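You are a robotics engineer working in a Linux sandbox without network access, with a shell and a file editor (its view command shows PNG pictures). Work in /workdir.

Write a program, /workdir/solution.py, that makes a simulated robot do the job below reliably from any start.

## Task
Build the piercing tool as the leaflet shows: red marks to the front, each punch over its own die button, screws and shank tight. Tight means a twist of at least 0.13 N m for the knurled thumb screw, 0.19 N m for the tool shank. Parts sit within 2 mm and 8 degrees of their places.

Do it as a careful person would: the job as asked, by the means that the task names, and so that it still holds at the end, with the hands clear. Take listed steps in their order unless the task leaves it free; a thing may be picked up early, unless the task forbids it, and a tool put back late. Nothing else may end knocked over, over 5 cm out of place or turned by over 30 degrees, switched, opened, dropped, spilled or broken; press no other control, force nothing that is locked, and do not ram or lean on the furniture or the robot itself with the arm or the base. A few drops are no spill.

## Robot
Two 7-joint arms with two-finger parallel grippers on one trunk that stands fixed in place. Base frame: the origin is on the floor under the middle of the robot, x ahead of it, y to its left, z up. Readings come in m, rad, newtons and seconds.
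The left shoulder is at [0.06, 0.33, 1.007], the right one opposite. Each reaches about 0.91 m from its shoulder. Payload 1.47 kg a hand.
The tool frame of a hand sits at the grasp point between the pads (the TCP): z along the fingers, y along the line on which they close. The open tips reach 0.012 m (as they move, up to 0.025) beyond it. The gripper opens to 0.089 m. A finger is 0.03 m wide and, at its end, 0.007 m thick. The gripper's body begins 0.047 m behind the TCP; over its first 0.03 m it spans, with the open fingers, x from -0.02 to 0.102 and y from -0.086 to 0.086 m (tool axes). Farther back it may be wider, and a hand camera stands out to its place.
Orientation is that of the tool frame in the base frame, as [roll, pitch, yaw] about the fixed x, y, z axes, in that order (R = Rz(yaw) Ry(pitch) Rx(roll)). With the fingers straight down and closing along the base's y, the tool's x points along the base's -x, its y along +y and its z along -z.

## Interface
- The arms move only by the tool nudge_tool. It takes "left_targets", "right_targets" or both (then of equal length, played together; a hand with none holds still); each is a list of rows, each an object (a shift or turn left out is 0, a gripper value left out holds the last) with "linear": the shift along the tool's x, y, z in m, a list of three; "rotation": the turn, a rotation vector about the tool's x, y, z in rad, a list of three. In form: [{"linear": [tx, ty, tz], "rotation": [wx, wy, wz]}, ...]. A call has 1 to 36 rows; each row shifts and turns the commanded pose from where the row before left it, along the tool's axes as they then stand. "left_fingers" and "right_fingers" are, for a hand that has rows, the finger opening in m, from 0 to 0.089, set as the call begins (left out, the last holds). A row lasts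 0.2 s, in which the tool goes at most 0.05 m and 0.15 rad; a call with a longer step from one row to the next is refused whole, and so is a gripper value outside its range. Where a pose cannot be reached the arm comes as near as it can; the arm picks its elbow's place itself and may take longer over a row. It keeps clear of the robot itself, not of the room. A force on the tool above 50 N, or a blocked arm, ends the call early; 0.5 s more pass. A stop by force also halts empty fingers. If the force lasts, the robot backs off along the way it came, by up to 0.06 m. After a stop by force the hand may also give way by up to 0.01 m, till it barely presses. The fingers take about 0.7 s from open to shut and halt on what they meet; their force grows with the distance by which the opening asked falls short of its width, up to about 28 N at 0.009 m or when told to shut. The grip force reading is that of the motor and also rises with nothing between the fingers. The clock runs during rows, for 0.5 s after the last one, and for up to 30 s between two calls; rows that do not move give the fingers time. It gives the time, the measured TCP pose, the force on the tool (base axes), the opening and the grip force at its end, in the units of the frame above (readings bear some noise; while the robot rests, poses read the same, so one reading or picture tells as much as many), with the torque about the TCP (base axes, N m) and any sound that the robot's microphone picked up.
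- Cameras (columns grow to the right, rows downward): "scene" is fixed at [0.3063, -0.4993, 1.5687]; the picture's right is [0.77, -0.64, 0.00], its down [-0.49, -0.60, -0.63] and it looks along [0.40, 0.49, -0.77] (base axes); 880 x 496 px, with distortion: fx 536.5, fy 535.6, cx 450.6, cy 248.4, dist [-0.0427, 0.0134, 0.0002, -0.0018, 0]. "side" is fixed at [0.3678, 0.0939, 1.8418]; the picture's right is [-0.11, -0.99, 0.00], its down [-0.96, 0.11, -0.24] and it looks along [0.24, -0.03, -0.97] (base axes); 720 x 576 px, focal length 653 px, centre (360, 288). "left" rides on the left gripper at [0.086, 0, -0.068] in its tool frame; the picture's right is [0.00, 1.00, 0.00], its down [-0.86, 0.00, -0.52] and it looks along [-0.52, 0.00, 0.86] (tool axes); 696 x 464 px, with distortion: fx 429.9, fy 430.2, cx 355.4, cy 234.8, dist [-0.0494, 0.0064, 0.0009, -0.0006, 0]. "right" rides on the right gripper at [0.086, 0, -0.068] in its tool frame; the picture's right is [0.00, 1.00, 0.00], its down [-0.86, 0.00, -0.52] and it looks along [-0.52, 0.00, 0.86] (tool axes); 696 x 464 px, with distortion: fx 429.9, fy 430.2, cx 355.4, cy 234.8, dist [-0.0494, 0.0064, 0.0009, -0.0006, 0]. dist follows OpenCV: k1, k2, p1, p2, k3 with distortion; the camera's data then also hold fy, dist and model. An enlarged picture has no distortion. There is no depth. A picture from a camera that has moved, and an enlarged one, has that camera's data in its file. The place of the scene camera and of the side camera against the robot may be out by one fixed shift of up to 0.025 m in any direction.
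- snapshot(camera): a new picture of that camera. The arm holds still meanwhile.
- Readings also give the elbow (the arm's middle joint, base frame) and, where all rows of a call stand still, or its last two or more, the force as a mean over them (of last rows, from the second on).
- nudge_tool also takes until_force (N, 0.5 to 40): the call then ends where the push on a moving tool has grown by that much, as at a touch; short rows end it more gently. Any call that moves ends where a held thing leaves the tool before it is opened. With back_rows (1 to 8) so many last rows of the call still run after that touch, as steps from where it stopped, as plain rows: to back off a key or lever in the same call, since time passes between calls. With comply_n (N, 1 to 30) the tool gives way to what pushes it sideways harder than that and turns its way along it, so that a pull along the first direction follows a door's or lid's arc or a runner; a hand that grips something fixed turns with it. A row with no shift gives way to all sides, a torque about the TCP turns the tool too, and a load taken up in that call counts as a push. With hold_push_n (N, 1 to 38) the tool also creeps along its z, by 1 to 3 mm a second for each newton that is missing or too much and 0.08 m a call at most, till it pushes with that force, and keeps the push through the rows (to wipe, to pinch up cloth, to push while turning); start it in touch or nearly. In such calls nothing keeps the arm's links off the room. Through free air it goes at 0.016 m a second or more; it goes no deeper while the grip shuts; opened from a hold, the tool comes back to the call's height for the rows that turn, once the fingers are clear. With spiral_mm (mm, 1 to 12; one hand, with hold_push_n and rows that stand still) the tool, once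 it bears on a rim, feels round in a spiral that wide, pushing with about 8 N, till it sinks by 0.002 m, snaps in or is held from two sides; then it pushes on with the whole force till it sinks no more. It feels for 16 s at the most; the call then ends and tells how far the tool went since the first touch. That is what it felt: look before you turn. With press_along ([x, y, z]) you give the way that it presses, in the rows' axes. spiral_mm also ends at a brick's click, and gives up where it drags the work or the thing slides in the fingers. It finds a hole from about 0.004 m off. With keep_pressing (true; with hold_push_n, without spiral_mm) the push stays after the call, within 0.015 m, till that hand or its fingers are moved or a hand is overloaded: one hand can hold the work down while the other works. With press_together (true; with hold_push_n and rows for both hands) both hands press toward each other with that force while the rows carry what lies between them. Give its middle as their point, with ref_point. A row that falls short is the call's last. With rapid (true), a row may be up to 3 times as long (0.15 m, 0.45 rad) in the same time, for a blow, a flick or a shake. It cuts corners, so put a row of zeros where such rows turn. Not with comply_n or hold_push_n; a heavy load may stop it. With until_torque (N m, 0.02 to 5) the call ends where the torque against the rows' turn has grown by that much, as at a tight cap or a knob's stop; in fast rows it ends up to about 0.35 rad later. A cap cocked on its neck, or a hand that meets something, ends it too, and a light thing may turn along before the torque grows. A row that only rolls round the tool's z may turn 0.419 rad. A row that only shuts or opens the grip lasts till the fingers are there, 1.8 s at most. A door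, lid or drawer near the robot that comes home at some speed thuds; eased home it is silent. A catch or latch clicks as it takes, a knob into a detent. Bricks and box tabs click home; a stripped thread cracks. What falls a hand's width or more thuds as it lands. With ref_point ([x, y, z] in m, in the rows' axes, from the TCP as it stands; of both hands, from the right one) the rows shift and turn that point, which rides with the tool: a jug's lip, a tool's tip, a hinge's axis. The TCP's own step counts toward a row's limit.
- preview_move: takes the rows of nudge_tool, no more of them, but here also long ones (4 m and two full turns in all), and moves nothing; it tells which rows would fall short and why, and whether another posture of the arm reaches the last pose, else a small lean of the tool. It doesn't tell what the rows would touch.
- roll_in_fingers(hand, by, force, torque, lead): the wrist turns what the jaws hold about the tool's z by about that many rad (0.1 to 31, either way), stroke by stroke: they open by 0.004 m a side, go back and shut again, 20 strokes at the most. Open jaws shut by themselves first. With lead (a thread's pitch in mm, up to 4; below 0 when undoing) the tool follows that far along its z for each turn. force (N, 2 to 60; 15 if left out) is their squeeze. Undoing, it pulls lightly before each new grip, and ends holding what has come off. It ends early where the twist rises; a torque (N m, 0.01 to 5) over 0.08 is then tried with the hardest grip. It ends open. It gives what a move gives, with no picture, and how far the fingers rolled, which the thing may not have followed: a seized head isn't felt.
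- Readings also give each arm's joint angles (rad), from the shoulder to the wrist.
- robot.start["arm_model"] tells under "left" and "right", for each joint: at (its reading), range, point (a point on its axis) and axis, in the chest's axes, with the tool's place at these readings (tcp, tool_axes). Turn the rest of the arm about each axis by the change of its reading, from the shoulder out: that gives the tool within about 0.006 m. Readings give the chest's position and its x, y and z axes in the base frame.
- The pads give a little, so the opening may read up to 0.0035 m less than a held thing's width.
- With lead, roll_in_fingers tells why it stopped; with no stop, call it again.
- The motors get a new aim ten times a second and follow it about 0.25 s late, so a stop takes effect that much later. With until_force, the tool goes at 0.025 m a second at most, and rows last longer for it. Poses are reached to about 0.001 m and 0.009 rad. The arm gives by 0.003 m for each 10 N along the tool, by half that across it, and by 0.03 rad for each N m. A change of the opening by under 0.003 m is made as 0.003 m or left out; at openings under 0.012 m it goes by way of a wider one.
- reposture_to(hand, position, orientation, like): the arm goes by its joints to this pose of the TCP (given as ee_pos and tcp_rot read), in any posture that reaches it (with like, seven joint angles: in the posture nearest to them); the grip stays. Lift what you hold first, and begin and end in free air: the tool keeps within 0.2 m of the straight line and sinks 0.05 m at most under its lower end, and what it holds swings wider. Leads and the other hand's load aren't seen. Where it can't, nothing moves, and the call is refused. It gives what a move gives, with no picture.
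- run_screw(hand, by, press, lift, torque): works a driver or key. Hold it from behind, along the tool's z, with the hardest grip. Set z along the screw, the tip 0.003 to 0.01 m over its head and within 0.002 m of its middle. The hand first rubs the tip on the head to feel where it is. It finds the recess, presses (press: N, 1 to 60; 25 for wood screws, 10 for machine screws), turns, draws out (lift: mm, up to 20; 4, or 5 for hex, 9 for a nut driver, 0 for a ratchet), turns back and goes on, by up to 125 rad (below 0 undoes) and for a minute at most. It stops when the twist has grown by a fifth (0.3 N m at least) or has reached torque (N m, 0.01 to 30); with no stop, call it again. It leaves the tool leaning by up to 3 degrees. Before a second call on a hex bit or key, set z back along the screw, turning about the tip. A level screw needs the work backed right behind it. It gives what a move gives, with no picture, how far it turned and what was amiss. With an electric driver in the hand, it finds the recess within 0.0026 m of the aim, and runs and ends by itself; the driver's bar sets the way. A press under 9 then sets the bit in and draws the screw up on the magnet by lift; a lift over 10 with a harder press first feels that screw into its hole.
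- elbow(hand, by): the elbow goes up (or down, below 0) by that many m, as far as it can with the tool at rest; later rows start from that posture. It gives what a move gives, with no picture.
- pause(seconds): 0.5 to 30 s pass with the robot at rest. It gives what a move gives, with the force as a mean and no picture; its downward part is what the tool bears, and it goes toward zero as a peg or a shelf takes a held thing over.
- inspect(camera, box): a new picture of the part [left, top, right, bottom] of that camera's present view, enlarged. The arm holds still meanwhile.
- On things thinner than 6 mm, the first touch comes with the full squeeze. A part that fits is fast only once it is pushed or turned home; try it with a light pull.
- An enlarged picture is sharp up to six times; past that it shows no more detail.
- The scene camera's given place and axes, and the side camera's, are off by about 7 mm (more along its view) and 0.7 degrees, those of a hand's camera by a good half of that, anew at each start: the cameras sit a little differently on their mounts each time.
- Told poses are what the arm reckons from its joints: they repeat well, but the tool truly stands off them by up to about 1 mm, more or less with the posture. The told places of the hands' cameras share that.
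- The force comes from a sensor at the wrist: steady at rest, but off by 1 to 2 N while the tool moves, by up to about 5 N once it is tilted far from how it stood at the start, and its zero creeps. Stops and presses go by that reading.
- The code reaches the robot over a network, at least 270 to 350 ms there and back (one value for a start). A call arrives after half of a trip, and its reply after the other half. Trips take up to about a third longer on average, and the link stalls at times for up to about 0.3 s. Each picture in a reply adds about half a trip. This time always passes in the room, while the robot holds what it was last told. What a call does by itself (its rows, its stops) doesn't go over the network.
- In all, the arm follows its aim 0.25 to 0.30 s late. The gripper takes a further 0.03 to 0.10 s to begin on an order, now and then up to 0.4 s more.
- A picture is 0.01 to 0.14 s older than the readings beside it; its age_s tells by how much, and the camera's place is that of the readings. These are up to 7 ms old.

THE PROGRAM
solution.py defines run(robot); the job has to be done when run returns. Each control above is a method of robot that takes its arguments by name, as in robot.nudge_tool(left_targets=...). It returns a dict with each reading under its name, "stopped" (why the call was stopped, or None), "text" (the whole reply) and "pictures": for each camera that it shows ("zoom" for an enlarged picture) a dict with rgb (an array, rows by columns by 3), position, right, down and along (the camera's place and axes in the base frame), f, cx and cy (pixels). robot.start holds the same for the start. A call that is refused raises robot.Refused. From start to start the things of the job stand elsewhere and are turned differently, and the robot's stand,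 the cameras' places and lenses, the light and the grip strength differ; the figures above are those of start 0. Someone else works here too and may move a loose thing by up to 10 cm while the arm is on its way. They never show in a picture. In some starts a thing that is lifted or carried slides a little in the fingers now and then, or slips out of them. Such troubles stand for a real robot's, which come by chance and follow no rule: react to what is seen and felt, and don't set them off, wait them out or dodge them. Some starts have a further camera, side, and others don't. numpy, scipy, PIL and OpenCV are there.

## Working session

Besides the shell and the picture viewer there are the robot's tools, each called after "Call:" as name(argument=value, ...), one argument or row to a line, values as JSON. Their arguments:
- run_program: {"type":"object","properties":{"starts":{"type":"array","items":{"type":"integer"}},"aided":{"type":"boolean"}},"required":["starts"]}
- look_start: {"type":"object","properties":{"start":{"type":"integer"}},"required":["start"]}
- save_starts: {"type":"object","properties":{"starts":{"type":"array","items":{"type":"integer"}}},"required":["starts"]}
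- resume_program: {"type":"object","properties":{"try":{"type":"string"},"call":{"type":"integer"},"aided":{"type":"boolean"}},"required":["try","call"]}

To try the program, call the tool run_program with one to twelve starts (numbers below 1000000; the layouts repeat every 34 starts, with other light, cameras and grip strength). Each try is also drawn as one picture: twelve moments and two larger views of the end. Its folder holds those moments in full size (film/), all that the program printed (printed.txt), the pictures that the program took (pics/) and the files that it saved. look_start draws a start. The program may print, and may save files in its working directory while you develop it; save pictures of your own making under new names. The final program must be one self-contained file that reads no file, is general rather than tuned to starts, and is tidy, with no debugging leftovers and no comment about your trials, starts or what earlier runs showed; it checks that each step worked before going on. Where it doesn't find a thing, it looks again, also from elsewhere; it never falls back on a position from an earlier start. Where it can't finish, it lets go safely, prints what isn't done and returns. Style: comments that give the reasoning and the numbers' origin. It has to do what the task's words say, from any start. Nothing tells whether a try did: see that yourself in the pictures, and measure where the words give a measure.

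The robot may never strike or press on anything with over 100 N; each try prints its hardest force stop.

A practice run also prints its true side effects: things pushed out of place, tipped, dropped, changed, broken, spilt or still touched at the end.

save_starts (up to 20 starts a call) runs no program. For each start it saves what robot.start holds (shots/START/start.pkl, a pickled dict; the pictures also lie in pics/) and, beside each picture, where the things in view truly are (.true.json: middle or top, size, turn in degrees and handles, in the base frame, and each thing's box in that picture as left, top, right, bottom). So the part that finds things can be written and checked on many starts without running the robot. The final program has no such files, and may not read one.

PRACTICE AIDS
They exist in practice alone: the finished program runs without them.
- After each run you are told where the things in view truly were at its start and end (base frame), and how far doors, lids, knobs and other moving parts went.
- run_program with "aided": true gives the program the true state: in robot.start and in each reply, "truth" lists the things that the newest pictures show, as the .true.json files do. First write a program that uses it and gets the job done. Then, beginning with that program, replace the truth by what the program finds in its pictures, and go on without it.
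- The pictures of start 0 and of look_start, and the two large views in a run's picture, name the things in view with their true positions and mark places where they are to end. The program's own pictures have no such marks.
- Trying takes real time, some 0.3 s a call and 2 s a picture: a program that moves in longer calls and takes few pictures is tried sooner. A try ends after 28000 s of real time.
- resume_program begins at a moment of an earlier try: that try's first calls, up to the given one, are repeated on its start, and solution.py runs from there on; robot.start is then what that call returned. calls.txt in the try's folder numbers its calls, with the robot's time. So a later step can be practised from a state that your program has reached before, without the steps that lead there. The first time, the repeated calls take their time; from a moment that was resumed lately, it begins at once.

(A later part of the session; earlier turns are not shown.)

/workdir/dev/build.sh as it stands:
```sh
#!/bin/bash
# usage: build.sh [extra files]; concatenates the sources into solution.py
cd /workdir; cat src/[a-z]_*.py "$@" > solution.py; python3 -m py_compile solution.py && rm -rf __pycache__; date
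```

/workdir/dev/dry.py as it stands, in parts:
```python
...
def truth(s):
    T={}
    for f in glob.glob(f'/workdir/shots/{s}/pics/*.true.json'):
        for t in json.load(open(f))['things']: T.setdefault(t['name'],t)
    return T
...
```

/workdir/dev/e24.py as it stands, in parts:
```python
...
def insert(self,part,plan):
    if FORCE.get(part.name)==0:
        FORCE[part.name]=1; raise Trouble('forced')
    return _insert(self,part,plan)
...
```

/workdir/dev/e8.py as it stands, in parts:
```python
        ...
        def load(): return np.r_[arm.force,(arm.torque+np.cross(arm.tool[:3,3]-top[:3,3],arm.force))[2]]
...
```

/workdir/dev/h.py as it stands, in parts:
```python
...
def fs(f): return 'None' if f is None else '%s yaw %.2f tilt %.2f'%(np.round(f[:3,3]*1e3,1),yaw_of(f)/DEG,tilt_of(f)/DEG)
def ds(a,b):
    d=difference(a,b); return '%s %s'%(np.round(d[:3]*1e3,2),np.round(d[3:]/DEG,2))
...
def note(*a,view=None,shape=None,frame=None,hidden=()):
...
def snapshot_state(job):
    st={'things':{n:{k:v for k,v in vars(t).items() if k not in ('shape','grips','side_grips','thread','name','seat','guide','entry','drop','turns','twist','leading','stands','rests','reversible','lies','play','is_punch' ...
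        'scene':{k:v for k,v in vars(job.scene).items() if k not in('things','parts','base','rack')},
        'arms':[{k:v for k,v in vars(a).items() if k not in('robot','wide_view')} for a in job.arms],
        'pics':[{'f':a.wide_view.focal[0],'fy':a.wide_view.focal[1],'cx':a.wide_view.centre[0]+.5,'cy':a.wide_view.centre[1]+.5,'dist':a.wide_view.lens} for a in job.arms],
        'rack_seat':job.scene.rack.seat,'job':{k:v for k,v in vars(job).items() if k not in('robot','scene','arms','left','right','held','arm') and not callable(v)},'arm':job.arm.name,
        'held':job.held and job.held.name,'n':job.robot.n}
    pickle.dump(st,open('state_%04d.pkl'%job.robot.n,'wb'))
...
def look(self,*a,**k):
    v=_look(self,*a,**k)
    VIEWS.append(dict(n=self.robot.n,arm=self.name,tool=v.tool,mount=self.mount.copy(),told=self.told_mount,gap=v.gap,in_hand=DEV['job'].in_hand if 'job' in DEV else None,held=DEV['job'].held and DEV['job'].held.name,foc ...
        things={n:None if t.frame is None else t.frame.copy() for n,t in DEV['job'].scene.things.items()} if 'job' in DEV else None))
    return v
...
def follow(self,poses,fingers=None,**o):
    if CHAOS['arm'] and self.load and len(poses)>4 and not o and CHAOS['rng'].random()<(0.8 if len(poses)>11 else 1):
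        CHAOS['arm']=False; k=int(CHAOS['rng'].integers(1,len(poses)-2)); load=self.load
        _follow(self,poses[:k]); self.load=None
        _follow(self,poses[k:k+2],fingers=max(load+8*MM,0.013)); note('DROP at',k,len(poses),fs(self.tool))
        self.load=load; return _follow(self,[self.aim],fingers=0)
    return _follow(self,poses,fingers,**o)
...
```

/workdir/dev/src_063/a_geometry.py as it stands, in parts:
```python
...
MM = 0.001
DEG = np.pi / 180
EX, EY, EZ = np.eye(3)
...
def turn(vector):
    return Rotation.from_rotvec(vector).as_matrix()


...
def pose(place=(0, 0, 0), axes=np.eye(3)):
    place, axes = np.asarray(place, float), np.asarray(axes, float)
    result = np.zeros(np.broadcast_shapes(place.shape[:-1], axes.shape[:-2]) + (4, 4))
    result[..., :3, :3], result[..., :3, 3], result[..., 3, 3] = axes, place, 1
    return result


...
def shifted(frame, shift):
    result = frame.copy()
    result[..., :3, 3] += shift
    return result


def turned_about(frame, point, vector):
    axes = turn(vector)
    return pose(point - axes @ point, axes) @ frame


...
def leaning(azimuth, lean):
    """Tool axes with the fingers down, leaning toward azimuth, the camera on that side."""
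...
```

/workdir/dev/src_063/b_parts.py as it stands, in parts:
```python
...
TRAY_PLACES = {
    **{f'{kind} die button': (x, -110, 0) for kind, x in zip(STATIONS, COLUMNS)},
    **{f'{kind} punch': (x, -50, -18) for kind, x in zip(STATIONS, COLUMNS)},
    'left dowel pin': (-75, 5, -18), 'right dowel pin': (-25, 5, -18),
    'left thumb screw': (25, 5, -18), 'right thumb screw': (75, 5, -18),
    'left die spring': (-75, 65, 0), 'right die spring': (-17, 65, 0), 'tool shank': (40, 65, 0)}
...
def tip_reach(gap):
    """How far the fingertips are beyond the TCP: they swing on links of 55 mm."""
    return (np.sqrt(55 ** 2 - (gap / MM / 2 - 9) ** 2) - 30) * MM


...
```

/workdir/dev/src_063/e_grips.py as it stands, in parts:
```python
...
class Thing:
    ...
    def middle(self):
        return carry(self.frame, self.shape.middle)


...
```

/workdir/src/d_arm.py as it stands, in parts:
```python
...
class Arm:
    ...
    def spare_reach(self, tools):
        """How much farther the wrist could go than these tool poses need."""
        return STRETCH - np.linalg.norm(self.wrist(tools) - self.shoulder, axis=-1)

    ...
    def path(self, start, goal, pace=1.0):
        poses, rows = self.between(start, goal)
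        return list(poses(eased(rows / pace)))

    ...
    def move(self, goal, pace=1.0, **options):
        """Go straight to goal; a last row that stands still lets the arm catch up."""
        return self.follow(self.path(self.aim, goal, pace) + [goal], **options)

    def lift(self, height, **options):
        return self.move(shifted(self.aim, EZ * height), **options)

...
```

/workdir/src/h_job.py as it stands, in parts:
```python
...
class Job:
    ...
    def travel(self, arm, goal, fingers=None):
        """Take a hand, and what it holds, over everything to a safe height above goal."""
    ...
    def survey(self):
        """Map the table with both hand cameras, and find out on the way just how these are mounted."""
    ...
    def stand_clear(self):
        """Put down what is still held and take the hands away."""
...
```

Call:
run_program(
  starts=[22,23,24],
)

```text
start 22: the program ran to its end; ended at 884 s after 292 calls; force stops 0; side effects: none; picture: runs/066_start22/film.png
truly, at the start (base frame, m): packing plate middle [0.569, 0.489, 0.761], turned -112.0 degrees; die plate middle [0.91, 0.445, 0.746], turned -91.0 degrees; stripper plate middle [0.808, 0.257, 0.746], turned -27.0 degrees; punch holder middle [0.741, 0.484, 0.773], turned 90.0 degrees; backing plate middle [0.55, 0.083, 0.762], turned -102.0 degrees; round die button middle [0.611, -0.068, 0.77], turned -102.0 degrees; round punch middle [0.669, -0.08, 0.772], turned -102.0 degrees; square die button middle [0.601, -0.117, 0.77], turned -102.0 degrees; square punch middle [0.659, -0.129, 0.772], turned -102.0 degrees; oblong die button middle [0.591, -0.166, 0.77], turned -102.0 degrees; oblong punch middle [0.648, -0.178, 0.772], turned -102.0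 degrees; triangular die button middle [0.58, -0.215, 0.77], turned -102.0 degrees; triangular punch middle [0.638, -0.227, 0.772], turned -102.0 degrees; dowel pin middle [0.723, -0.092, 0.769], turned -102.0 degrees; die spring middle [0.781, -0.104, 0.792], turned -102.0 degrees; dowel pin middle [0.712, -0.141, 0.769], turned -102.0 degrees
truly, at the end (base frame, m): packing plate middle [0.711, 0.13, 0.765], turned -90.0 degrees; die plate middle [0.933, 0.526, 0.746], turned -138.0 degrees; stripper plate middle [0.808, 0.257, 0.746], turned -27.0 degrees; punch holder middle [0.741, 0.484, 0.773], turned 90.0 degrees; backing plate middle [0.55, 0.083, 0.762], turned -102.0 degrees; round die button middle [0.611, -0.068, 0.77], turned -102.0 degrees; round punch middle [0.669, -0.08, 0.772], turned -102.0 degrees; square die button middle [0.601, -0.117, 0.77], turned -102.0 degrees; square punch middle [0.659, -0.129, 0.772], turned -102.0 degrees; oblong die button middle [0.591, -0.166, 0.77], turned -102.0 degrees; oblong punch middle [0.648, -0.178, 0.772], turned -102.0 degrees; triangular die button middle [0.58, -0.215, 0.77], turned -102.0 degrees; triangular punch middle [0.638, -0.227, 0.772], turned -102.0 degrees; dowel pin middle [0.692, 0.161, 0.773], turned -90.0 degrees; die spring middle [0.781, -0.104, 0.792], turned -102.0 degrees; die spring middle [0.77, -0.161, 0.792], turned -102.0 degrees
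die plate: no hand can get at it
die plate: no hand can get at it
die plate: no hand can get at it
die plate: no hand can get at it
die plate: no hand can get at it
die plate: no hand can get at it
die plate: no hand can get at it
die plate: no hand can get at it
Not done: die plate, round die button, square die button, oblong die button, triangular die button, stripper plate, left thumb screw, right thumb screw, left die spring, right die spring, punch holder, round punch, square punch, oblong punch, triangular punch, backing plate, tool shank

start 23: the program ran to its end; ended at 1964 s after 911 calls; force stops 0; side effects: none; picture: runs/066_start23/film.png
truly, at the start (base frame, m): packing plate middle [0.61, 0.363, 0.761], turned -86.0 degrees; die plate middle [0.8, 0.176, 0.746], turned -164.0 degrees; stripper plate middle [0.682, 0.196, 0.751], turned -103.0 degrees; punch holder middle [0.714, 0.47, 0.767], turned 86.0 degrees; backing plate middle [0.576, 0.096, 0.762], turned -107.0 degrees; round die button middle [0.621, -0.126, 0.77], turned -113.0 degrees; round punch middle [0.675, -0.149, 0.772], turned -113.0 degrees; square die button middle [0.601, -0.172, 0.77], turned -113.0 degrees; square punch middle [0.656, -0.195, 0.772], turned -113.0 degrees; oblong die button middle [0.582, -0.218, 0.77], turned -113.0 degrees; oblong punch middle [0.636, -0.241, 0.772], turned -113.0 degrees; triangular die button middle [0.562, -0.264, 0.77], turned -113.0 degrees; triangular punch middle [0.616, -0.287, 0.772], turned -113.0 degrees; dowel pin middle [0.726, -0.171, 0.769], turned -113.0 degrees; die spring middle [0.781, -0.194, 0.792], turned -113.0 degrees; dowel pin middle [0.706, -0.217, 0.769], turned -113.0 degrees
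truly, at the end (base frame, m): packing plate middle [0.711, 0.03, 0.765], turned -90.0 degrees; die plate middle [0.711, 0.03, 0.774], turned -90.0 degrees; stripper plate middle [0.711, 0.03, 0.787], turned -90.0 degrees; punch holder middle [0.711, 0.03, 0.835], turned -90.0 degrees; backing plate middle [0.711, 0.03, 0.842], turned -90.0 degrees; round die button middle [0.713, 0.073, 0.774], turned -88.0 degrees; round punch middle [0.712, 0.073, 0.812], turned -89.0 degrees; square die button middle [0.713, 0.05, 0.774], turned -90.0 degrees; square punch middle [0.711, 0.05, 0.812], turned -89.0 degrees; oblong die button middle [0.713, 0.01, 0.774], turned -88.0 degrees; oblong punch middle [0.711, 0.01, 0.812], turned -91.0 degrees; triangular die button middle [0.713, -0.013, 0.774], turned -93.0 degrees; triangular punch middle [0.711, -0.013, 0.812], turned -90.0 degrees; dowel pin middle [0.692, 0.061, 0.773], turned -92.0 degrees; die spring middle [0.712, 0.108, 0.79], turned -82.0 degrees; dowel pin middle [0.73, -0.019, 0.773], turned -103.0 degrees
square die button: it is not where it was
stripper plate: it is not where it was
The piercing tool is built.

start 24: the program ran to its end; ended at 491 s after 227 calls; force stops 0; side effects: die button square is still touched; picture: runs/066_start24/film.png
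truly, at the start (base frame, m): packing plate middle [0.554, 0.273, 0.761], turned -76.0 degrees; die plate middle [0.633, 0.374, 0.758], turned -107.0 degrees; stripper plate middle [0.753, 0.247, 0.758], turned 106.0 degrees; punch holder middle [0.84, 0.409, 0.765], turned -76.0 degrees; backing plate middle [0.587, 0.023, 0.762], turned -84.0 degrees; round die button middle [0.582, -0.244, 0.77], turned -93.0 degrees; round punch middle [0.641, -0.247, 0.772], turned -93.0 degrees; square die button middle [0.58, -0.294, 0.77], turned -93.0 degrees; square punch middle [0.638, -0.297, 0.772], turned -93.0 degrees; oblong die button middle [0.577, -0.344, 0.77], turned -93.0 degrees; oblong punch middle [0.636, -0.347, 0.772], turned -93.0 degrees; triangular die button middle [0.574, -0.394, 0.77], turned -93.0 degrees; triangular punch middle [0.633, -0.397, 0.772], turned -93.0 degrees; dowel pin middle [0.696, -0.25, 0.769], turned -93.0 degrees; die spring middle [0.756, -0.253, 0.792], turned -93.0 degrees; dowel pin middle [0.693, -0.3, 0.769], turned -93.0 degrees
truly, at the end (base frame, m): packing plate middle [0.711, -0.02, 0.765], turned -90.0 degrees; die plate middle [0.712, -0.02, 0.774], turned -90.0 degrees; stripper plate middle [0.753, 0.247, 0.758], turned 106.0 degrees; punch holder middle [0.84, 0.409, 0.765], turned -76.0 degrees; backing plate middle [0.587, 0.023, 0.762], turned -84.0 degrees; round die button middle [0.712, 0.024, 0.774], turned -88.0 degrees; round punch middle [0.641, -0.247, 0.772], turned -93.0 degrees; square die button middle [0.417, -0.33, 1.012], turned -90.0 degrees; square punch middle [0.638, -0.297, 0.772], turned -93.0 degrees; oblong die button middle [0.577, -0.344, 0.77], turned -93.0 degrees; oblong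 punch middle [0.636, -0.347, 0.772], turned -93.0 degrees; triangular die button middle [0.574, -0.394, 0.77], turned -93.0 degrees; triangular punch middle [0.633, -0.397, 0.772], turned -93.0 degrees; dowel pin middle [0.692, 0.011, 0.774], turned -77.0 degrees; die spring middle [0.756, -0.253, 0.792], turned -93.0 degrees; dowel pin middle [0.73, -0.069, 0.774], turned -92.0 degrees
square die button: the right hand has no way to get there
square die button: the right hand has no way to get there
square die button: the right hand has no way to get there
square die button: the right hand has no way to get there
square die button: the right hand has no way to get there
square die button: the right hand has no way to get there
square die button: the right hand has no way to get there
square die button: the right hand has no way to get there
Not done: square die button, oblong die button, triangular die button, stripper plate, left thumb screw, right thumb screw, left die spring, right die spring, punch holder, round punch, square punch, oblong punch, triangular punch, backing plate, tool shank
```

View /workdir/runs/066_start22/film.png

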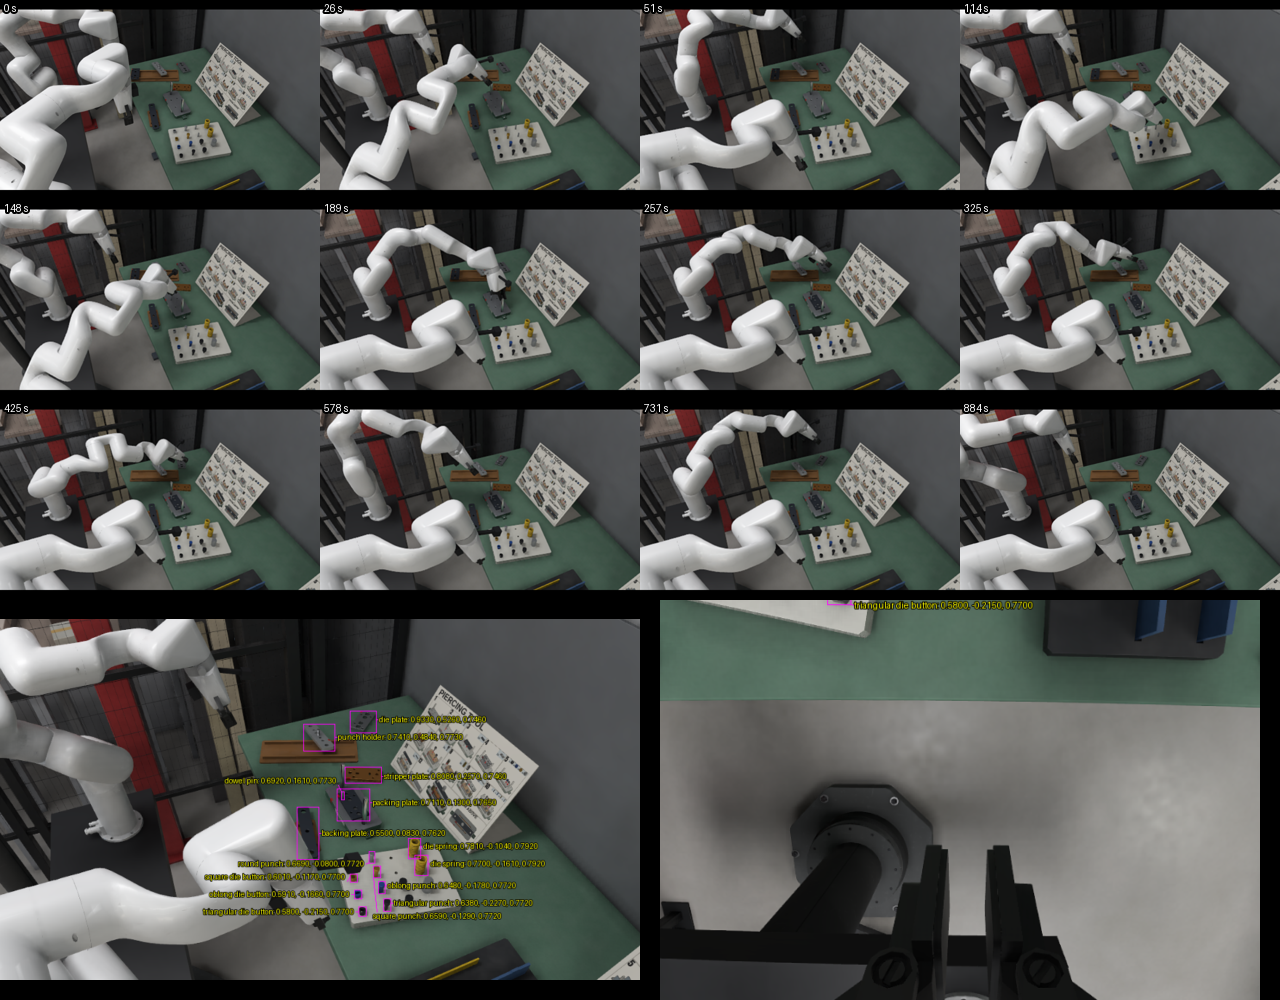

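Call:
save_starts(
  starts=[22,23,24],
)

```text
shots/22: start.pkl, pics/000_scene.true.json, pics/000_right.true.json, pics/000_left.true.json, pics/000_side.true.json
shots/23: start.pkl, pics/000_scene.true.json, pics/000_right.true.json, pics/000_left.true.json, pics/000_side.true.json
shots/24: start.pkl, pics/000_scene.true.json, pics/000_right.true.json, pics/000_left.true.json, pics/000_side.true.json
```

```bash
cd /workdir; sed -n '95,190p' runs/066_start22/calls.txt | cut -c1-170; ls runs/066_start22/pics | grep png | sed -n '30,70p' | tr '\n' ' '; grep -l "layouts.pkl" dev/*.py
```

```text
95 220.4 s nudge_tool
96 221.8 s nudge_tool
97 222.1 s snapshot
98 225.7 s nudge_tool
99 227.2 s nudge_tool
100 231.2 s nudge_tool
101 232.4 s nudge_tool
102 234.5 s nudge_tool
103 234.8 s inspect
104 256.8 s nudge_tool
105 257.1 s inspect
106 259.0 s nudge_tool
107 261.2 s nudge_tool
108 261.5 s inspect
109 263.7 s nudge_tool
110 266.5 s nudge_tool
111 267.8 s nudge_tool
112 270.6 s nudge_tool
113 274.3 s nudge_tool
114 274.7 s snapshot
115 277.3 s nudge_tool
116 277.6 s snapshot
117 279.2 s elbow
118 282.3 s nudge_tool
119 282.6 s snapshot
120 285.3 s nudge_tool
121 285.6 s snapshot
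122 307.8 s nudge_tool
123 308.1 s snapshot
124 316.5 s inspect
125 319.3 s nudge_tool
126 319.6 s inspect
127 322.1 s nudge_tool
128 322.5 s inspect
129 324.8 s nudge_tool
130 325.1 s inspect
131 339.5 s nudge_tool
132 339.8 s inspect
133 342.0 s nudge_tool
134 344.0 s nudge_tool
135 344.3 s inspect
136 346.6 s nudge_tool
137 349.3 s nudge_tool
138 350.6 s nudge_tool
139 353.3 s nudge_tool
140 355.2 s elbow
141 358.7 s nudge_tool
142 359.1 s snapshot
143 361.9 s nudge_tool
144 362.2 s snapshot
145 363.9 s elbow
146 366.9 s nudge_tool
147 367.3 s snapshot
148 370.0 s nudge_tool
149 370.3 s snapshot
150 393.5 s nudge_tool
151 393.8 s snapshot
152 401.8 s inspect
153 404.7 s nudge_tool
154 405.0 s inspect
155 407.3 s nudge_tool
156 407.6 s inspect
157 409.9 s nudge_tool
158 410.3 s inspect
159 424.5 s nudge_tool
160 424.9 s inspect
161 426.8 s nudge_tool
162 428.8 s nudge_tool
163 429.1 s inspect
164 431.3 s nudge_tool
165 434.2 s nudge_tool
166 435.5 s nudge_tool
167 438.2 s nudge_tool
168 440.1 s elbow
169 443.7 s nudge_tool
170 444.0 s snapshot
171 446.7 s nudge_tool
172 447.0 s snapshot
173 448.7 s elbow
174 451.8 s nudge_tool
175 452.2 s snapshot
176 454.9 s nudge_tool
177 455.2 s snapshot
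178 478.2 s nudge_tool
179 478.6 s snapshot
180 486.5 s inspect
181 489.3 s nudge_tool
182 489.6 s inspect
183 491.7 s nudge_tool
184 492.0 s inspect
185 494.3 s nudge_tool
186 494.7 s inspect
187 513.4 s nudge_tool
188 515.4 s nudge_tool
189 517.5 s nudge_tool
190 517.8 s snapshot
102_zoom.png 106_zoom.png 110_zoom.png 116_left.png 120_left.png 127_zoom.png 130_zoom.png 133_zoom.png 140_left.png 142_left.png 145_left.png 148_left.png 151_left.png 152_zoom.png 154_zoom.png 156_zoom.png 159_zoom.png 161_zoom.png 165_zoom.png 172_left.png 175_left.png 178_left.png 180_left.png 183_left.png 184_zoom.png 186_zoom.png 188_zoom.png 190_zoom.png 193_zoom.png 196_zoom.png 203_left.png 205_left.png 209_left.png 211_left.png 214_left.png 215_zoom.png 217_zoom.png 219_zoom.png 221_zoom.png 226_left.png 227_zoom.png dev/dry.py
dev/m28.py
dev/m45.py
```

```bash
cd /workdir && python3 - <<'EOF'
import sys,pickle; sys.path.insert(0,'dev')
import cv2,numpy as np
ims=[cv2.imread('runs/066_start22/pics/%s.png'%n) for n in ['116_left','130_zoom','133_zoom','142_left','165_zoom','175_left','196_zoom','205_left','226_left']]
ims=[cv2.resize(i,(522,348)) for i in ims]
cv2.imwrite('v/s22.png',np.vstack([np.hstack(ims[k:k+3]) for k in (0,3,6)]))
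L=pickle.load(open('dev/layouts.pkl','rb')); print(sorted(L)); print(L[21])
for s in sorted(L): print(s,np.round(L[s]['base'][:2,3],3),np.round(L[s]['leaflet'][:2,3],3),round(np.degrees(np.arctan2(L[s]['leaflet'][1,0],L[s]['leaflet'][0,0]))))
EOF
```

```text
[0, 1, 2, 3, 4, 5, 6, 7, 8, 9, 10, 11, 12, 13, 14, 15, 16, 17, 18, 19, 20, 21]
{'base': array([[ 2.22044605e-16,  1.00000000e+00,  0.00000000e+00,
         7.10700000e-01],
       [-1.00000000e+00,  2.22044605e-16,  0.00000000e+00,
         3.00000000e-02],
       [ 0.00000000e+00,  0.00000000e+00,  1.00000000e+00,
         7.61200000e-01],
       [ 0.00000000e+00,  0.00000000e+00,  0.00000000e+00,
         1.00000000e+00]]), 'leaflet': array([[ 2.22044605e-16,  1.00000000e+00,  0.00000000e+00,
         9.70000000e-01],
       [-1.00000000e+00,  2.22044605e-16,  0.00000000e+00,
        -2.00000000e-02],
       [ 0.00000000e+00,  0.00000000e+00,  1.00000000e+00,
         7.44000000e-01],
       [ 0.00000000e+00,  0.00000000e+00,  0.00000000e+00,
         1.00000000e+00]])}
0 [0.71 0.03] [ 0.903 -0.06 ] -86
1 [0.711 0.03 ] [0.87 0.03] -90
2 [0.711 0.03 ] [0.903 0.03 ] -94
3 [0.711 0.03 ] [0.937 0.022] -82
4 [0.71 0.13] [0.933 0.112] -88
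5 [0.711 0.029] [ 0.915 -0.068] -82
6 [0.711 0.03 ] [0.939 0.042] -91
7 [0.711 0.03 ] [0.905 0.005] -96
8 [0.711 0.13 ] [0.919 0.087] -90
9 [ 0.711 -0.02 ] [ 0.901 -0.066] -80
10 [0.71  0.081] [0.874 0.058] -88
11 [0.711 0.029] [0.917 0.022] -98
12 [0.71 0.03] [ 0.927 -0.004] -98
13 [0.71 0.13] [0.872 0.114] -91
14 [0.71 0.03] [ 0.919 -0.06 ] -91
15 [ 0.711 -0.02 ] [0.885 0.014] -90
16 [0.711 0.03 ] [ 0.919 -0.05 ] -108
17 [0.711 0.03 ] [ 0.97 -0.02] -90
18 [ 0.711 -0.07 ] [ 0.97 -0.12] -90
19 [ 0.711 -0.07 ] [ 0.95 -0.12] -90
20 [0.711 0.03 ] [ 0.97 -0.02] -90
21 [0.711 0.03 ] [ 0.97 -0.02] -90
```

View /workdir/v/s22.png

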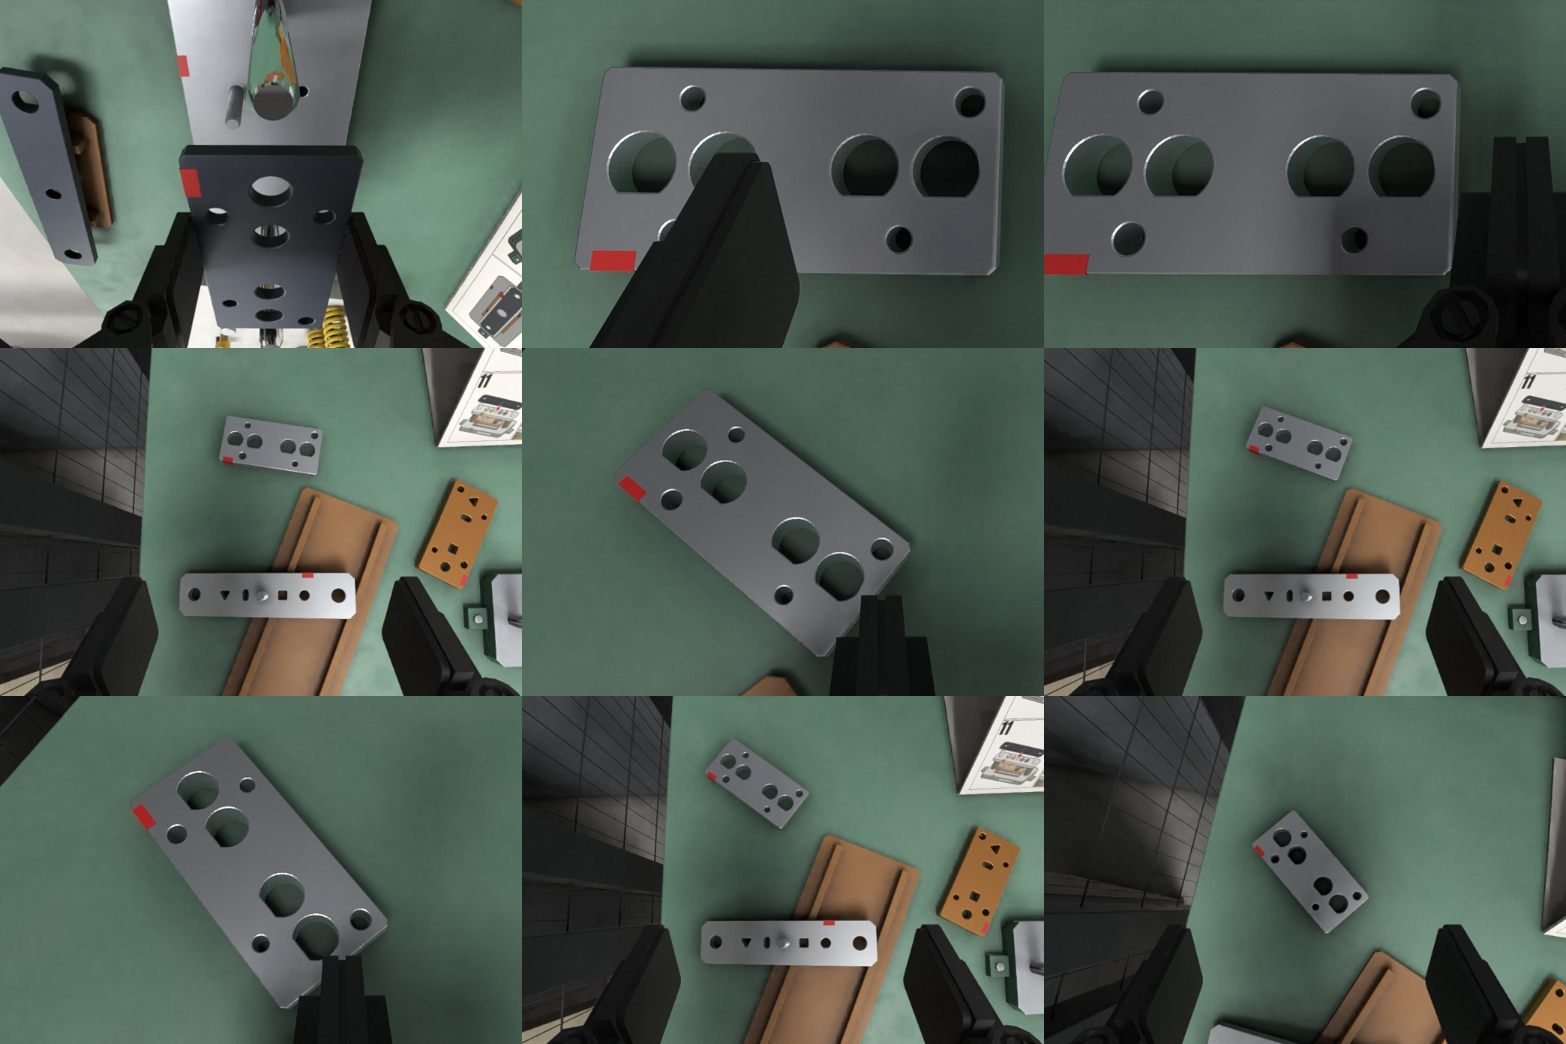

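```bash
cd /workdir && sed -n 120,237p src/a_geometry.py; grep -n "def tip_reach" -A48 src/b_parts.py; grep -nE "^(DIE|PACKING|STRIPPER|HOLDER|BACKING|RACK|STAND) " -A4 src/b_parts.py; grep -n "def leaning" -A8 src/*.py
```

```text
def apart(one, other):
    """Distance and angle between two poses."""
    return np.linalg.norm(difference(one, other).reshape(2, 3), axis=1)


def leaning(azimuth, lean):
    """Tool axes with the fingers down, leaning toward azimuth, the camera on that side."""
    azimuth, lean = np.broadcast_arrays(azimuth, lean)
    out = np.stack([np.cos(azimuth), np.sin(azimuth), 0 * azimuth], -1)
    cos, sin = np.cos(lean)[..., None], np.sin(lean)[..., None]
    x, z = cos * out + sin * EZ, sin * out - cos * EZ
    return np.stack([x, np.cross(z, x), z], -1)


class Solid:
    """A box, or a cylinder about its z, for clearances and lines of sight."""

    def __init__(self, frame, half, round_=False):
        self.frame, self.half, self.round = frame, np.asarray(half, float), round_

    def moved(self, frame):
        return Solid(frame @ self.frame, self.half, self.round)

    def distance(self, points):
        local = np.abs((points - self.frame[:3, 3]) @ self.frame[:3, :3])
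        if self.round:
            local = np.stack([np.hypot(local[..., 0], local[..., 1]), local[..., 2]], -1)
        over = local - (self.half[1:] if self.round else self.half)
        return np.linalg.norm(np.maximum(over, 0), axis=-1) + np.minimum(over.max(-1), 0)

    def cut(self, starts, rays, grow=0.0):
        """At what share of their length rays enter and leave the solid, grown by that much."""
        start = (starts - self.frame[:3, 3]) @ self.frame[:3, :3]
        ray = rays @ self.frame[:3, :3] + 1e-9
        half = self.half + grow
        one, other = (-half - start) / ray, (half - start) / ray
        enter, leave = np.minimum(one, other).max(-1), np.maximum(one, other).min(-1)
        if self.round:
            start, ray = start[..., :2], ray[..., :2]
            square = (ray ** 2).sum(-1)
            middle = -(ray * start).sum(-1) / square
            spread = middle ** 2 - ((start ** 2).sum(-1) - half[0] ** 2) / square
            spread = np.where(spread > 0, np.sqrt(np.abs(spread)), -np.inf)
            enter, leave = np.maximum(enter, middle - spread), np.minimum(leave, middle + spread)
        return enter, leave

    def hides(self, eye, points, grow):
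        enter, leave = self.cut(eye, points - eye, grow)
        return np.maximum(enter, 0) < np.minimum(leave, 1)

    def surface(self, spacing):
        """Points all over the solid's surface."""
        least = 3 if self.round else 2
        lines = [np.linspace(-h, h, max(least, int(np.ceil(2 * h / spacing)) + 1)) for h in self.half]
        grid = np.stack(np.meshgrid(*lines, indexing='ij'), -1).reshape(-1, 3)
        grid = grid[(np.abs(grid) > self.half - 1e-9).any(1)]
        if self.round:
            flat = grid[:, :2]
            flat *= (np.abs(flat).max(1) / (np.linalg.norm(flat, axis=1) + 1e-12))[:, None]
        return carry(self.frame, grid)


def box(x, y, z):
    """A box between pairs of limits in mm."""
    limits = np.array([x, y, z], float) * MM
    return Solid(pose(limits.mean(1)), np.abs(limits[:, 1] - limits[:, 0]) / 2)


def post(diameter, z, x=0, y=0):
    """An upright cylinder; measures in mm."""
    half = np.array([diameter, diameter, z[1] - z[0]]) * MM / 2
    return Solid(at_mm(x, y, (z[0] + z[1]) / 2), half, True)


class Relief:
    """The height of all that stands on the table, on a grid of 1 mm.

    What lies above the relief can be reached, and left again, straight from above.
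    """
    CORNER, SIZE = np.array([0.25, -0.75]), np.array([900, 1500])

    def __init__(self, solids, floor):
        heights = np.full(self.SIZE, floor, np.float32)
        for solid in solids:
            middle = solid.frame[:2, 3] - self.CORNER
            extent = np.abs(solid.frame[:2, :3]) @ solid.half
            low, high = np.clip(np.array([middle - extent, middle + extent]) / MM + [[0], [2]],
                                0, self.SIZE).astype(int)
            cells = np.moveaxis(np.mgrid[low[0]:high[0], low[1]:high[1]], 0, -1)
            enter, leave = solid.cut(np.insert(cells * MM + self.CORNER, 2, 0, -1), EZ)
            patch = heights[low[0]:high[0], low[1]:high[1]]
            np.maximum(patch, np.where(enter < leave, leave, floor), out=patch)
        self.widened = {0: heights}

    def ground(self, x, y):
        """The height at these places of what is broad enough to bear a small part."""
        broad = cv2.morphologyEx(self.widened[0], cv2.MORPH_OPEN, np.ones((21, 21)))
        cells = [((value - start) / MM).astype(np.float32) for value, start in zip((x, y), self.CORNER)]
        return cv2.remap(broad, cells[1], cells[0], cv2.INTER_NEAREST, borderMode=cv2.BORDER_REPLICATE)

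    def rise(self, frames, points, clearance):
        """How far each frame must rise for its points to clear all within so many mm sideways."""
        if clearance not in self.widened:
            # A square and a diamond together widen by a regular octagon.
            square = round(0.41 * clearance)
            heights = cv2.dilate(self.widened[0], np.ones((2 * square + 1,) * 2))
            self.widened[clearance] = cv2.dilate(
                heights, cv2.getStructuringElement(cv2.MORPH_CROSS, (3, 3)), iterations=clearance - square)
        grid = (shifted(frames, -np.r_[self.CORNER, 0]).reshape(-1, 4, 4)[:, :3] / MM).astype(np.float32)
        points = np.insert(points, 3, 1, 1).T.astype(np.float32)
        result = np.zeros(len(grid))
        for first in range(0, len(grid), 100):
            x, y, z = np.swapaxes(grid[first:first + 100] @ points, 0, 1)
            under = cv2.remap(self.widened[clearance], y, x, cv2.INTER_NEAREST, borderMode=cv2.BORDER_REPLICATE)
            result[first:first + 100] = (under - z * MM).max(1)
        return result.reshape(frames.shape[:-2])
190:def tip_reach(gap):
191-    """How far the fingertips are beyond the TCP: they swing on links of 55 mm."""
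192-    return (np.sqrt(55 ** 2 - (gap / MM / 2 - 9) ** 2) - 30) * MM
193-
194-
195-def finger_solids(gap):
196-    """The fingers and their links in the tool's frame, as the other hand's camera shows them."""
197-    inner, tip = gap / MM / 2, tip_reach(gap) / MM
198-    elbow = 59 + 0.38 * (gap / MM - 18) - inner
199-    pieces = [(15.2, (-0.2, 3), (-42, 0.3)), (16.3, (2, 7), (-42, -1)), (10, (7, 14), (-42, -4)),
200-              (9, (14, 20), (-45, -22)), (15, (2, 18), (-65, -37)), (8, (14, 32), (-68, -45)),
201-              (8, (30, elbow), (-90, -55))]
202-    return [box((-x, x), side * np.add(y, inner), np.add(z, tip)) for x, y, z in pieces for side in (-1, 1)]
203-
204-
205-# The two edges of each open pad that the hand camera sees against the room, in a
206-# frame between the pads with y toward the tips.
207-PADS = Shape([box((-15, 15), (-19, 19), (z, 1.06 * z)) for z in (-44.45, 44.45)],
208-             [(np.array(edge), z) for z in (-44.45, 44.45) for edge in ([[-15, 2], [-15, 16]], [[-12, 19], [12, 19]])])
209-PADS_ON_TOOL = pose(EZ * (tip_reach(OPEN) - 19 * MM), turn(EX * np.pi / 2))
210-# The gripper's body, its plug, the camera and the wrist, whose knuckle may stand to any side.
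211-HAND_BODY = [box((-23, 31), (-53, 53), (-75, -44)), box((-38, 38), (-53, 53), (-150, -75)),
212-             box((-59, -30), (-19, 19), (-118, -76)), box((68, 106), (-15, 15), (-110, -60)),
213-             post(100, (-200, -150)), post(240, (-295, -200))]
214-BODY_POINTS = np.vstack([solid.surface(22 * MM if solid.round else 11 * MM) for solid in HAND_BODY])
215-
216-
217-def hand_points(*gaps):
218-    """Points all over the hand, closer together than the thinnest obstacle, with the fingers at each gap."""
219-    return np.vstack([BODY_POINTS] + [solid.surface(7 * MM) for gap in gaps for solid in finger_solids(gap)])
137:PACKING = plate(116, 56, 6, 2, fixing_holes(8.8, 7.1) + [circle(13.5, x) for x in STATIONS.values()])
138:DIE = plate(116, 56, 13, 2, fixing_holes() + [flatted(18.7, 7.3, x) for x in STATIONS.values()])
139:STRIPPER = plate(116, 56, 12, 2, fixing_holes() + [profile(k, 0.75, x) for k, x in STATIONS.items()],
140-                 hue=WARM)
141:HOLDER = plate(190, 46, 12, 6,
142-               [circle(14.5, x) for x in PILLARS] + [profile(k, 0.3, x) for k, x in STATIONS.items()],
143-               solids=[post(10, (12, 34))], loops=[(circle(9), 34)])
144:BACKING = plate(190, 36, 8, 6, [circle(15.3, x) for x in PILLARS] + [circle(11.4)], marked=False)
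145:RACK = stand(116, 336, 39, 326)
146:STAND = stand(120, 60, 41, 46)
147-
148-DOWEL = Shape([post(8, (2, 45)), post(6, (0, 47))], [(circle(6), 47), (circle(8), 45), (circle(6), 0)],
149-              [(circle(8), 2, 45)])
150-SCREW = Shape([post(19.3, (36, 52)), post(6, (0, 36))], [(circle(19.3), 52)],
src/a_geometry.py:127:def leaning(azimuth, lean):
src/a_geometry.py-128-    """Tool axes with the fingers down, leaning toward azimuth, the camera on that side."""
src/a_geometry.py-129-    azimuth, lean = np.broadcast_arrays(azimuth, lean)
src/a_geometry.py-130-    out = np.stack([np.cos(azimuth), np.sin(azimuth), 0 * azimuth], -1)
src/a_geometry.py-131-    cos, sin = np.cos(lean)[..., None], np.sin(lean)[..., None]
src/a_geometry.py-132-    x, z = cos * out + sin * EZ, sin * out - cos * EZ
src/a_geometry.py-133-    return np.stack([x, np.cross(z, x), z], -1)
src/a_geometry.py-134-
src/a_geometry.py-135-
```

```bash
cd /workdir && cat > dev/e25.py <<'EOF'
@guarded
def run(job):
    job.survey(); snapshot_state(job)
    sc=job.scene; arm=job.left
    for th in sc.things.values():
        if th.name not in TRAY_PLACES: note(th.name,fs(th.frame))
    def tr(part):
        arm.look(); t=job.robot.truth[part.name]; note('truth',t['centre'],t['yaw'],t['tilt']); part.frame=pose([*t['centre'][:2],sc.table],turn(EZ*t['yaw']*DEG))
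    def drag(part,gap,force,shift,spin,lean=45):
        top=2*part.shape.middle[2] if part.name!='punch holder' else 0.012
        best=None
        for az in (90,-90):
            axes=leaning(az*DEG,lean*DEG); tool=pose(np.array([0,-17*np.sign(az),0])*MM+top*EZ-axes@[-15.5*MM,0,tip_reach(gap)+0.5*MM],axes)
            if best is None or arm.spare_reach(part.frame@tool)>arm.spare_reach(part.frame@best): best=tool
        tool=best; note('spare',arm.spare_reach(part.frame@tool))
        job.travel(arm,part.frame@tool,gap); tr(part); goal=part.frame@tool
        arm.move(shifted(goal,EZ*8*MM)); arm.follow([shifted(goal,EZ*z*MM) for z in range(6,-8,-1)],until_force=3); note('touch',ds(goal,arm.tool),arm.force,arm.stopped)
        a0=arm.aim; mid=part.middle
        poses=[a0]*4+[shifted(turned_about(a0,mid,s*spin*DEG*EZ),s*np.array(shift)*MM) for s in np.r_[np.linspace(0,1,11),1]]
        arm.follow(poses,hold_push_n=force,press_along=(a0[:3,:3].T@-EZ).tolist()); note('dragged',gap,force,shift,spin,ds(a0,arm.tool),arm.force,arm.stopped)
        arm.lift(30*MM); tr(part)
    die=sc.things['die plate']
    drag(die,0.06,8,(-8,15,0),5)
    drag(die,0.06,15,(-8,15,0),5)
    drag(die,0.06,25,(-8,15,0),5)
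    drag(die,0.06,20,(-10,10,0),20)
    st=sc.things['stripper plate']
    job.stand_clear()
EOF
dev/build.sh dev/h.py dev/e25.py
```

```text
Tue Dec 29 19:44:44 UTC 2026
```

Call:
run_program(
  starts=[22],
  aided=true,
)

```text
start 22: the program ran to its end; ended at 170 s after 72 calls; force stops 0; side effects: none; picture: runs/068_start22/film.png
truly, at the start (base frame, m): packing plate middle [0.569, 0.489, 0.761], turned -112.0 degrees; die plate middle [0.91, 0.445, 0.746], turned -91.0 degrees; stripper plate middle [0.808, 0.257, 0.746], turned -27.0 degrees; punch holder middle [0.741, 0.484, 0.773], turned 90.0 degrees; backing plate middle [0.55, 0.083, 0.762], turned -102.0 degrees; round die button middle [0.611, -0.068, 0.77], turned -102.0 degrees; round punch middle [0.669, -0.08, 0.772], turned -102.0 degrees; square die button middle [0.601, -0.117, 0.77], turned -102.0 degrees; square punch middle [0.659, -0.129, 0.772], turned -102.0 degrees; oblong die button middle [0.591, -0.166, 0.77], turned -102.0 degrees; oblong punch middle [0.648, -0.178, 0.772], turned -102.0 degrees; triangular die button middle [0.58, -0.215, 0.77], turned -102.0 degrees; triangular punch middle [0.638, -0.227, 0.772], turned -102.0 degrees; dowel pin middle [0.723, -0.092, 0.769], turned -102.0 degrees; die spring middle [0.781, -0.104, 0.792], turned -102.0 degrees; dowel pin middle [0.712, -0.141, 0.769], turned -102.0 degrees
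truly, at the end (base frame, m): packing plate middle [0.569, 0.489, 0.761], turned -112.0 degrees; die plate middle [0.888, 0.479, 0.746], turned -74.0 degrees; stripper plate middle [0.808, 0.257, 0.746], turned -27.0 degrees; punch holder middle [0.741, 0.484, 0.773], turned 90.0 degrees; backing plate middle [0.55, 0.083, 0.762], turned -102.0 degrees; round die button middle [0.611, -0.068, 0.77], turned -102.0 degrees; round punch middle [0.669, -0.08, 0.772], turned -102.0 degrees; square die button middle [0.601, -0.117, 0.77], turned -102.0 degrees; square punch middle [0.659, -0.129, 0.772], turned -102.0 degrees; oblong die button middle [0.591, -0.166, 0.77], turned -102.0 degrees; oblong punch middle [0.648, -0.178, 0.772], turned -102.0 degrees; triangular die button middle [0.58, -0.215, 0.77], turned -102.0 degrees; triangular punch middle [0.638, -0.227, 0.772], turned -102.0 degrees; dowel pin middle [0.723, -0.092, 0.769], turned -102.0 degrees; die spring middle [0.781, -0.104, 0.792], turned -102.0 degrees; dowel pin middle [0.712, -0.141, 0.769], turned -102.0 degrees
```

```bash
cd /workdir && R=$(ls -d runs/* | tail -1); echo $R; cut -c1-220 $R/log.txt; grep hold_push $R/trace.txt | cut -c1-500
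```

```text
runs/068_start22
40 base [711.4 130.2 761.1] yaw -90.00 tilt 0.00
40 tray [ 703.  -163.8  763.1] yaw -101.86 tilt 0.00
40 stand [550.   81.9 739.1] yaw -102.27 tilt 0.00
40 leaflet [924.5  58.5 745.1] yaw -86.50 tilt 0.00
40 rack [687.4 442.6 739.1] yaw -112.25 tilt 0.00
40 packing plate [569.3 489.7 755.2] yaw -111.73 tilt 0.49
40 die plate [910.5 445.5 738.3] yaw -90.67 tilt 0.78
40 stripper plate [808.6 257.6 737.9] yaw -27.20 tilt 0.76
40 punch holder [740.7 481.8 754.5] yaw 90.48 tilt 9.27
40 backing plate [550.5  82.7 756.6] yaw -102.39 tilt 2.13
40 spare 0.03049660685341027
42 truth [0.91, 0.445, 0.746] -91.0 0
44 touch [-0.4   0.43  0.56] [-0.19 -0.18 -0.06] [ 0.2 -0.3  1.2] stopped in row 11 (left hand): the force on the tool changed by as much as was asked; the commanded pose now lies on the row's line, as far along as the t
45 dragged 0.06 8 (-8, 15, 0) 5 [ -4.11 -12.1   -3.29] [ 3.52  1.09 -2.9 ] [ 1.6 -1.7  7.6] None
47 truth [0.906, 0.455, 0.746] -89.0 0
47 spare 0.0324837584212071
49 truth [0.906, 0.455, 0.746] -89.0 0
51 touch [-0.51  0.36  0.26] [ 0.    0.01 -0.23] [0.5 0.1 1.1] stopped in row 10 (left hand): the force on the tool changed by as much as was asked; the commanded pose now lies on the row's line, as far along as the tool
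52 dragged 0.06 15 (-8, 15, 0) 5 [ -3.26 -11.75   0.65] [ 3.12  1.41 -3.59] [ 5.2 -2.3 12.1] None
54 truth [0.901, 0.465, 0.746] -88.0 0
54 spare 0.03593717260002105
57 truth [0.901, 0.465, 0.746] -88.0 0
59 touch [0.14 0.1  0.14] [ 0.16 -0.21 -0.1 ] [0.3 0.1 1.3] stopped in row 12 (left hand): the force on the tool changed by as much as was asked; the commanded pose now lies on the row's line, as far along as the tool go
60 dragged 0.06 25 (-8, 15, 0) 5 [-1.26 -8.16  3.68] [ 1.81  2.49 -4.09] [-0.9 -6.2 24.9] None
62 truth [0.897, 0.479, 0.746] -84.0 0
62 spare 0.03822895965091422
65 truth [0.898, 0.473, 0.746] -82.0 0
67 touch [0.41 0.08 0.38] [ 0.06 -0.18  0.3 ] [-0.2 -0.1  1.3] stopped in row 8 (left hand): the force on the tool changed by as much as was asked; the commanded pose now lies on the row's line, as far along as the tool 
68 dragged 0.06 20 (-10, 10, 0) 20 [-1.46  0.52  2.48] [ 13.28   2.16 -13.59] [ 4.1 -0.7 19.6] None
70 truth [0.888, 0.479, 0.746] -74.0 0
72 END
45 115.4 nudge l 16 {'hold_push_n': 8, 'press_along': [-0.7049234011758265, -0.0030709096031931045, 0.7092767922249498]} [884.1 457.4 777.4] [-0.21  1.22  0.11  1.05  0.1   0.07 -0.25] F [ 1.6 -1.7  7.6] T [ 0.14 -0.02 -0.07] gap 0.0605 
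52 129.0 nudge l 16 {'hold_push_n': 15, 'press_along': [-0.7071855446769583, -0.0027991742143455155, 0.7070224678351261]} [882.6 466.4 775.2] [-0.2   1.23  0.08  1.05  0.12  0.05 -0.22] F [ 5.2 -2.3 12.1] T [-0.39 -0.14  0.04] gap 0.0601 
60 145.1 nudge l 16 {'hold_push_n': 25, 'press_along': [-0.7045387244800607, 0.0006975207275653116, 0.7096652021713081]} [881.3 472.6 774.8] [-0.23  1.23  0.12  1.06  0.14  0.04 -0.25] F [-0.9 -6.2 24.9] T [-0.74 -0.13  0.07] gap 0.0588 
68 160.6 nudge l 16 {'hold_push_n': 20, 'press_along': [-0.7048539385417297, 0.004509378935492759, 0.709338135746153]} [878.2 469.8 775.6] [ 0.15  1.3  -0.52  1.04  0.3   0.13  0.37] F [ 4.1 -0.7 19.6] T [ 0.07 -0.1  -0.32] gap 0.0601 
```

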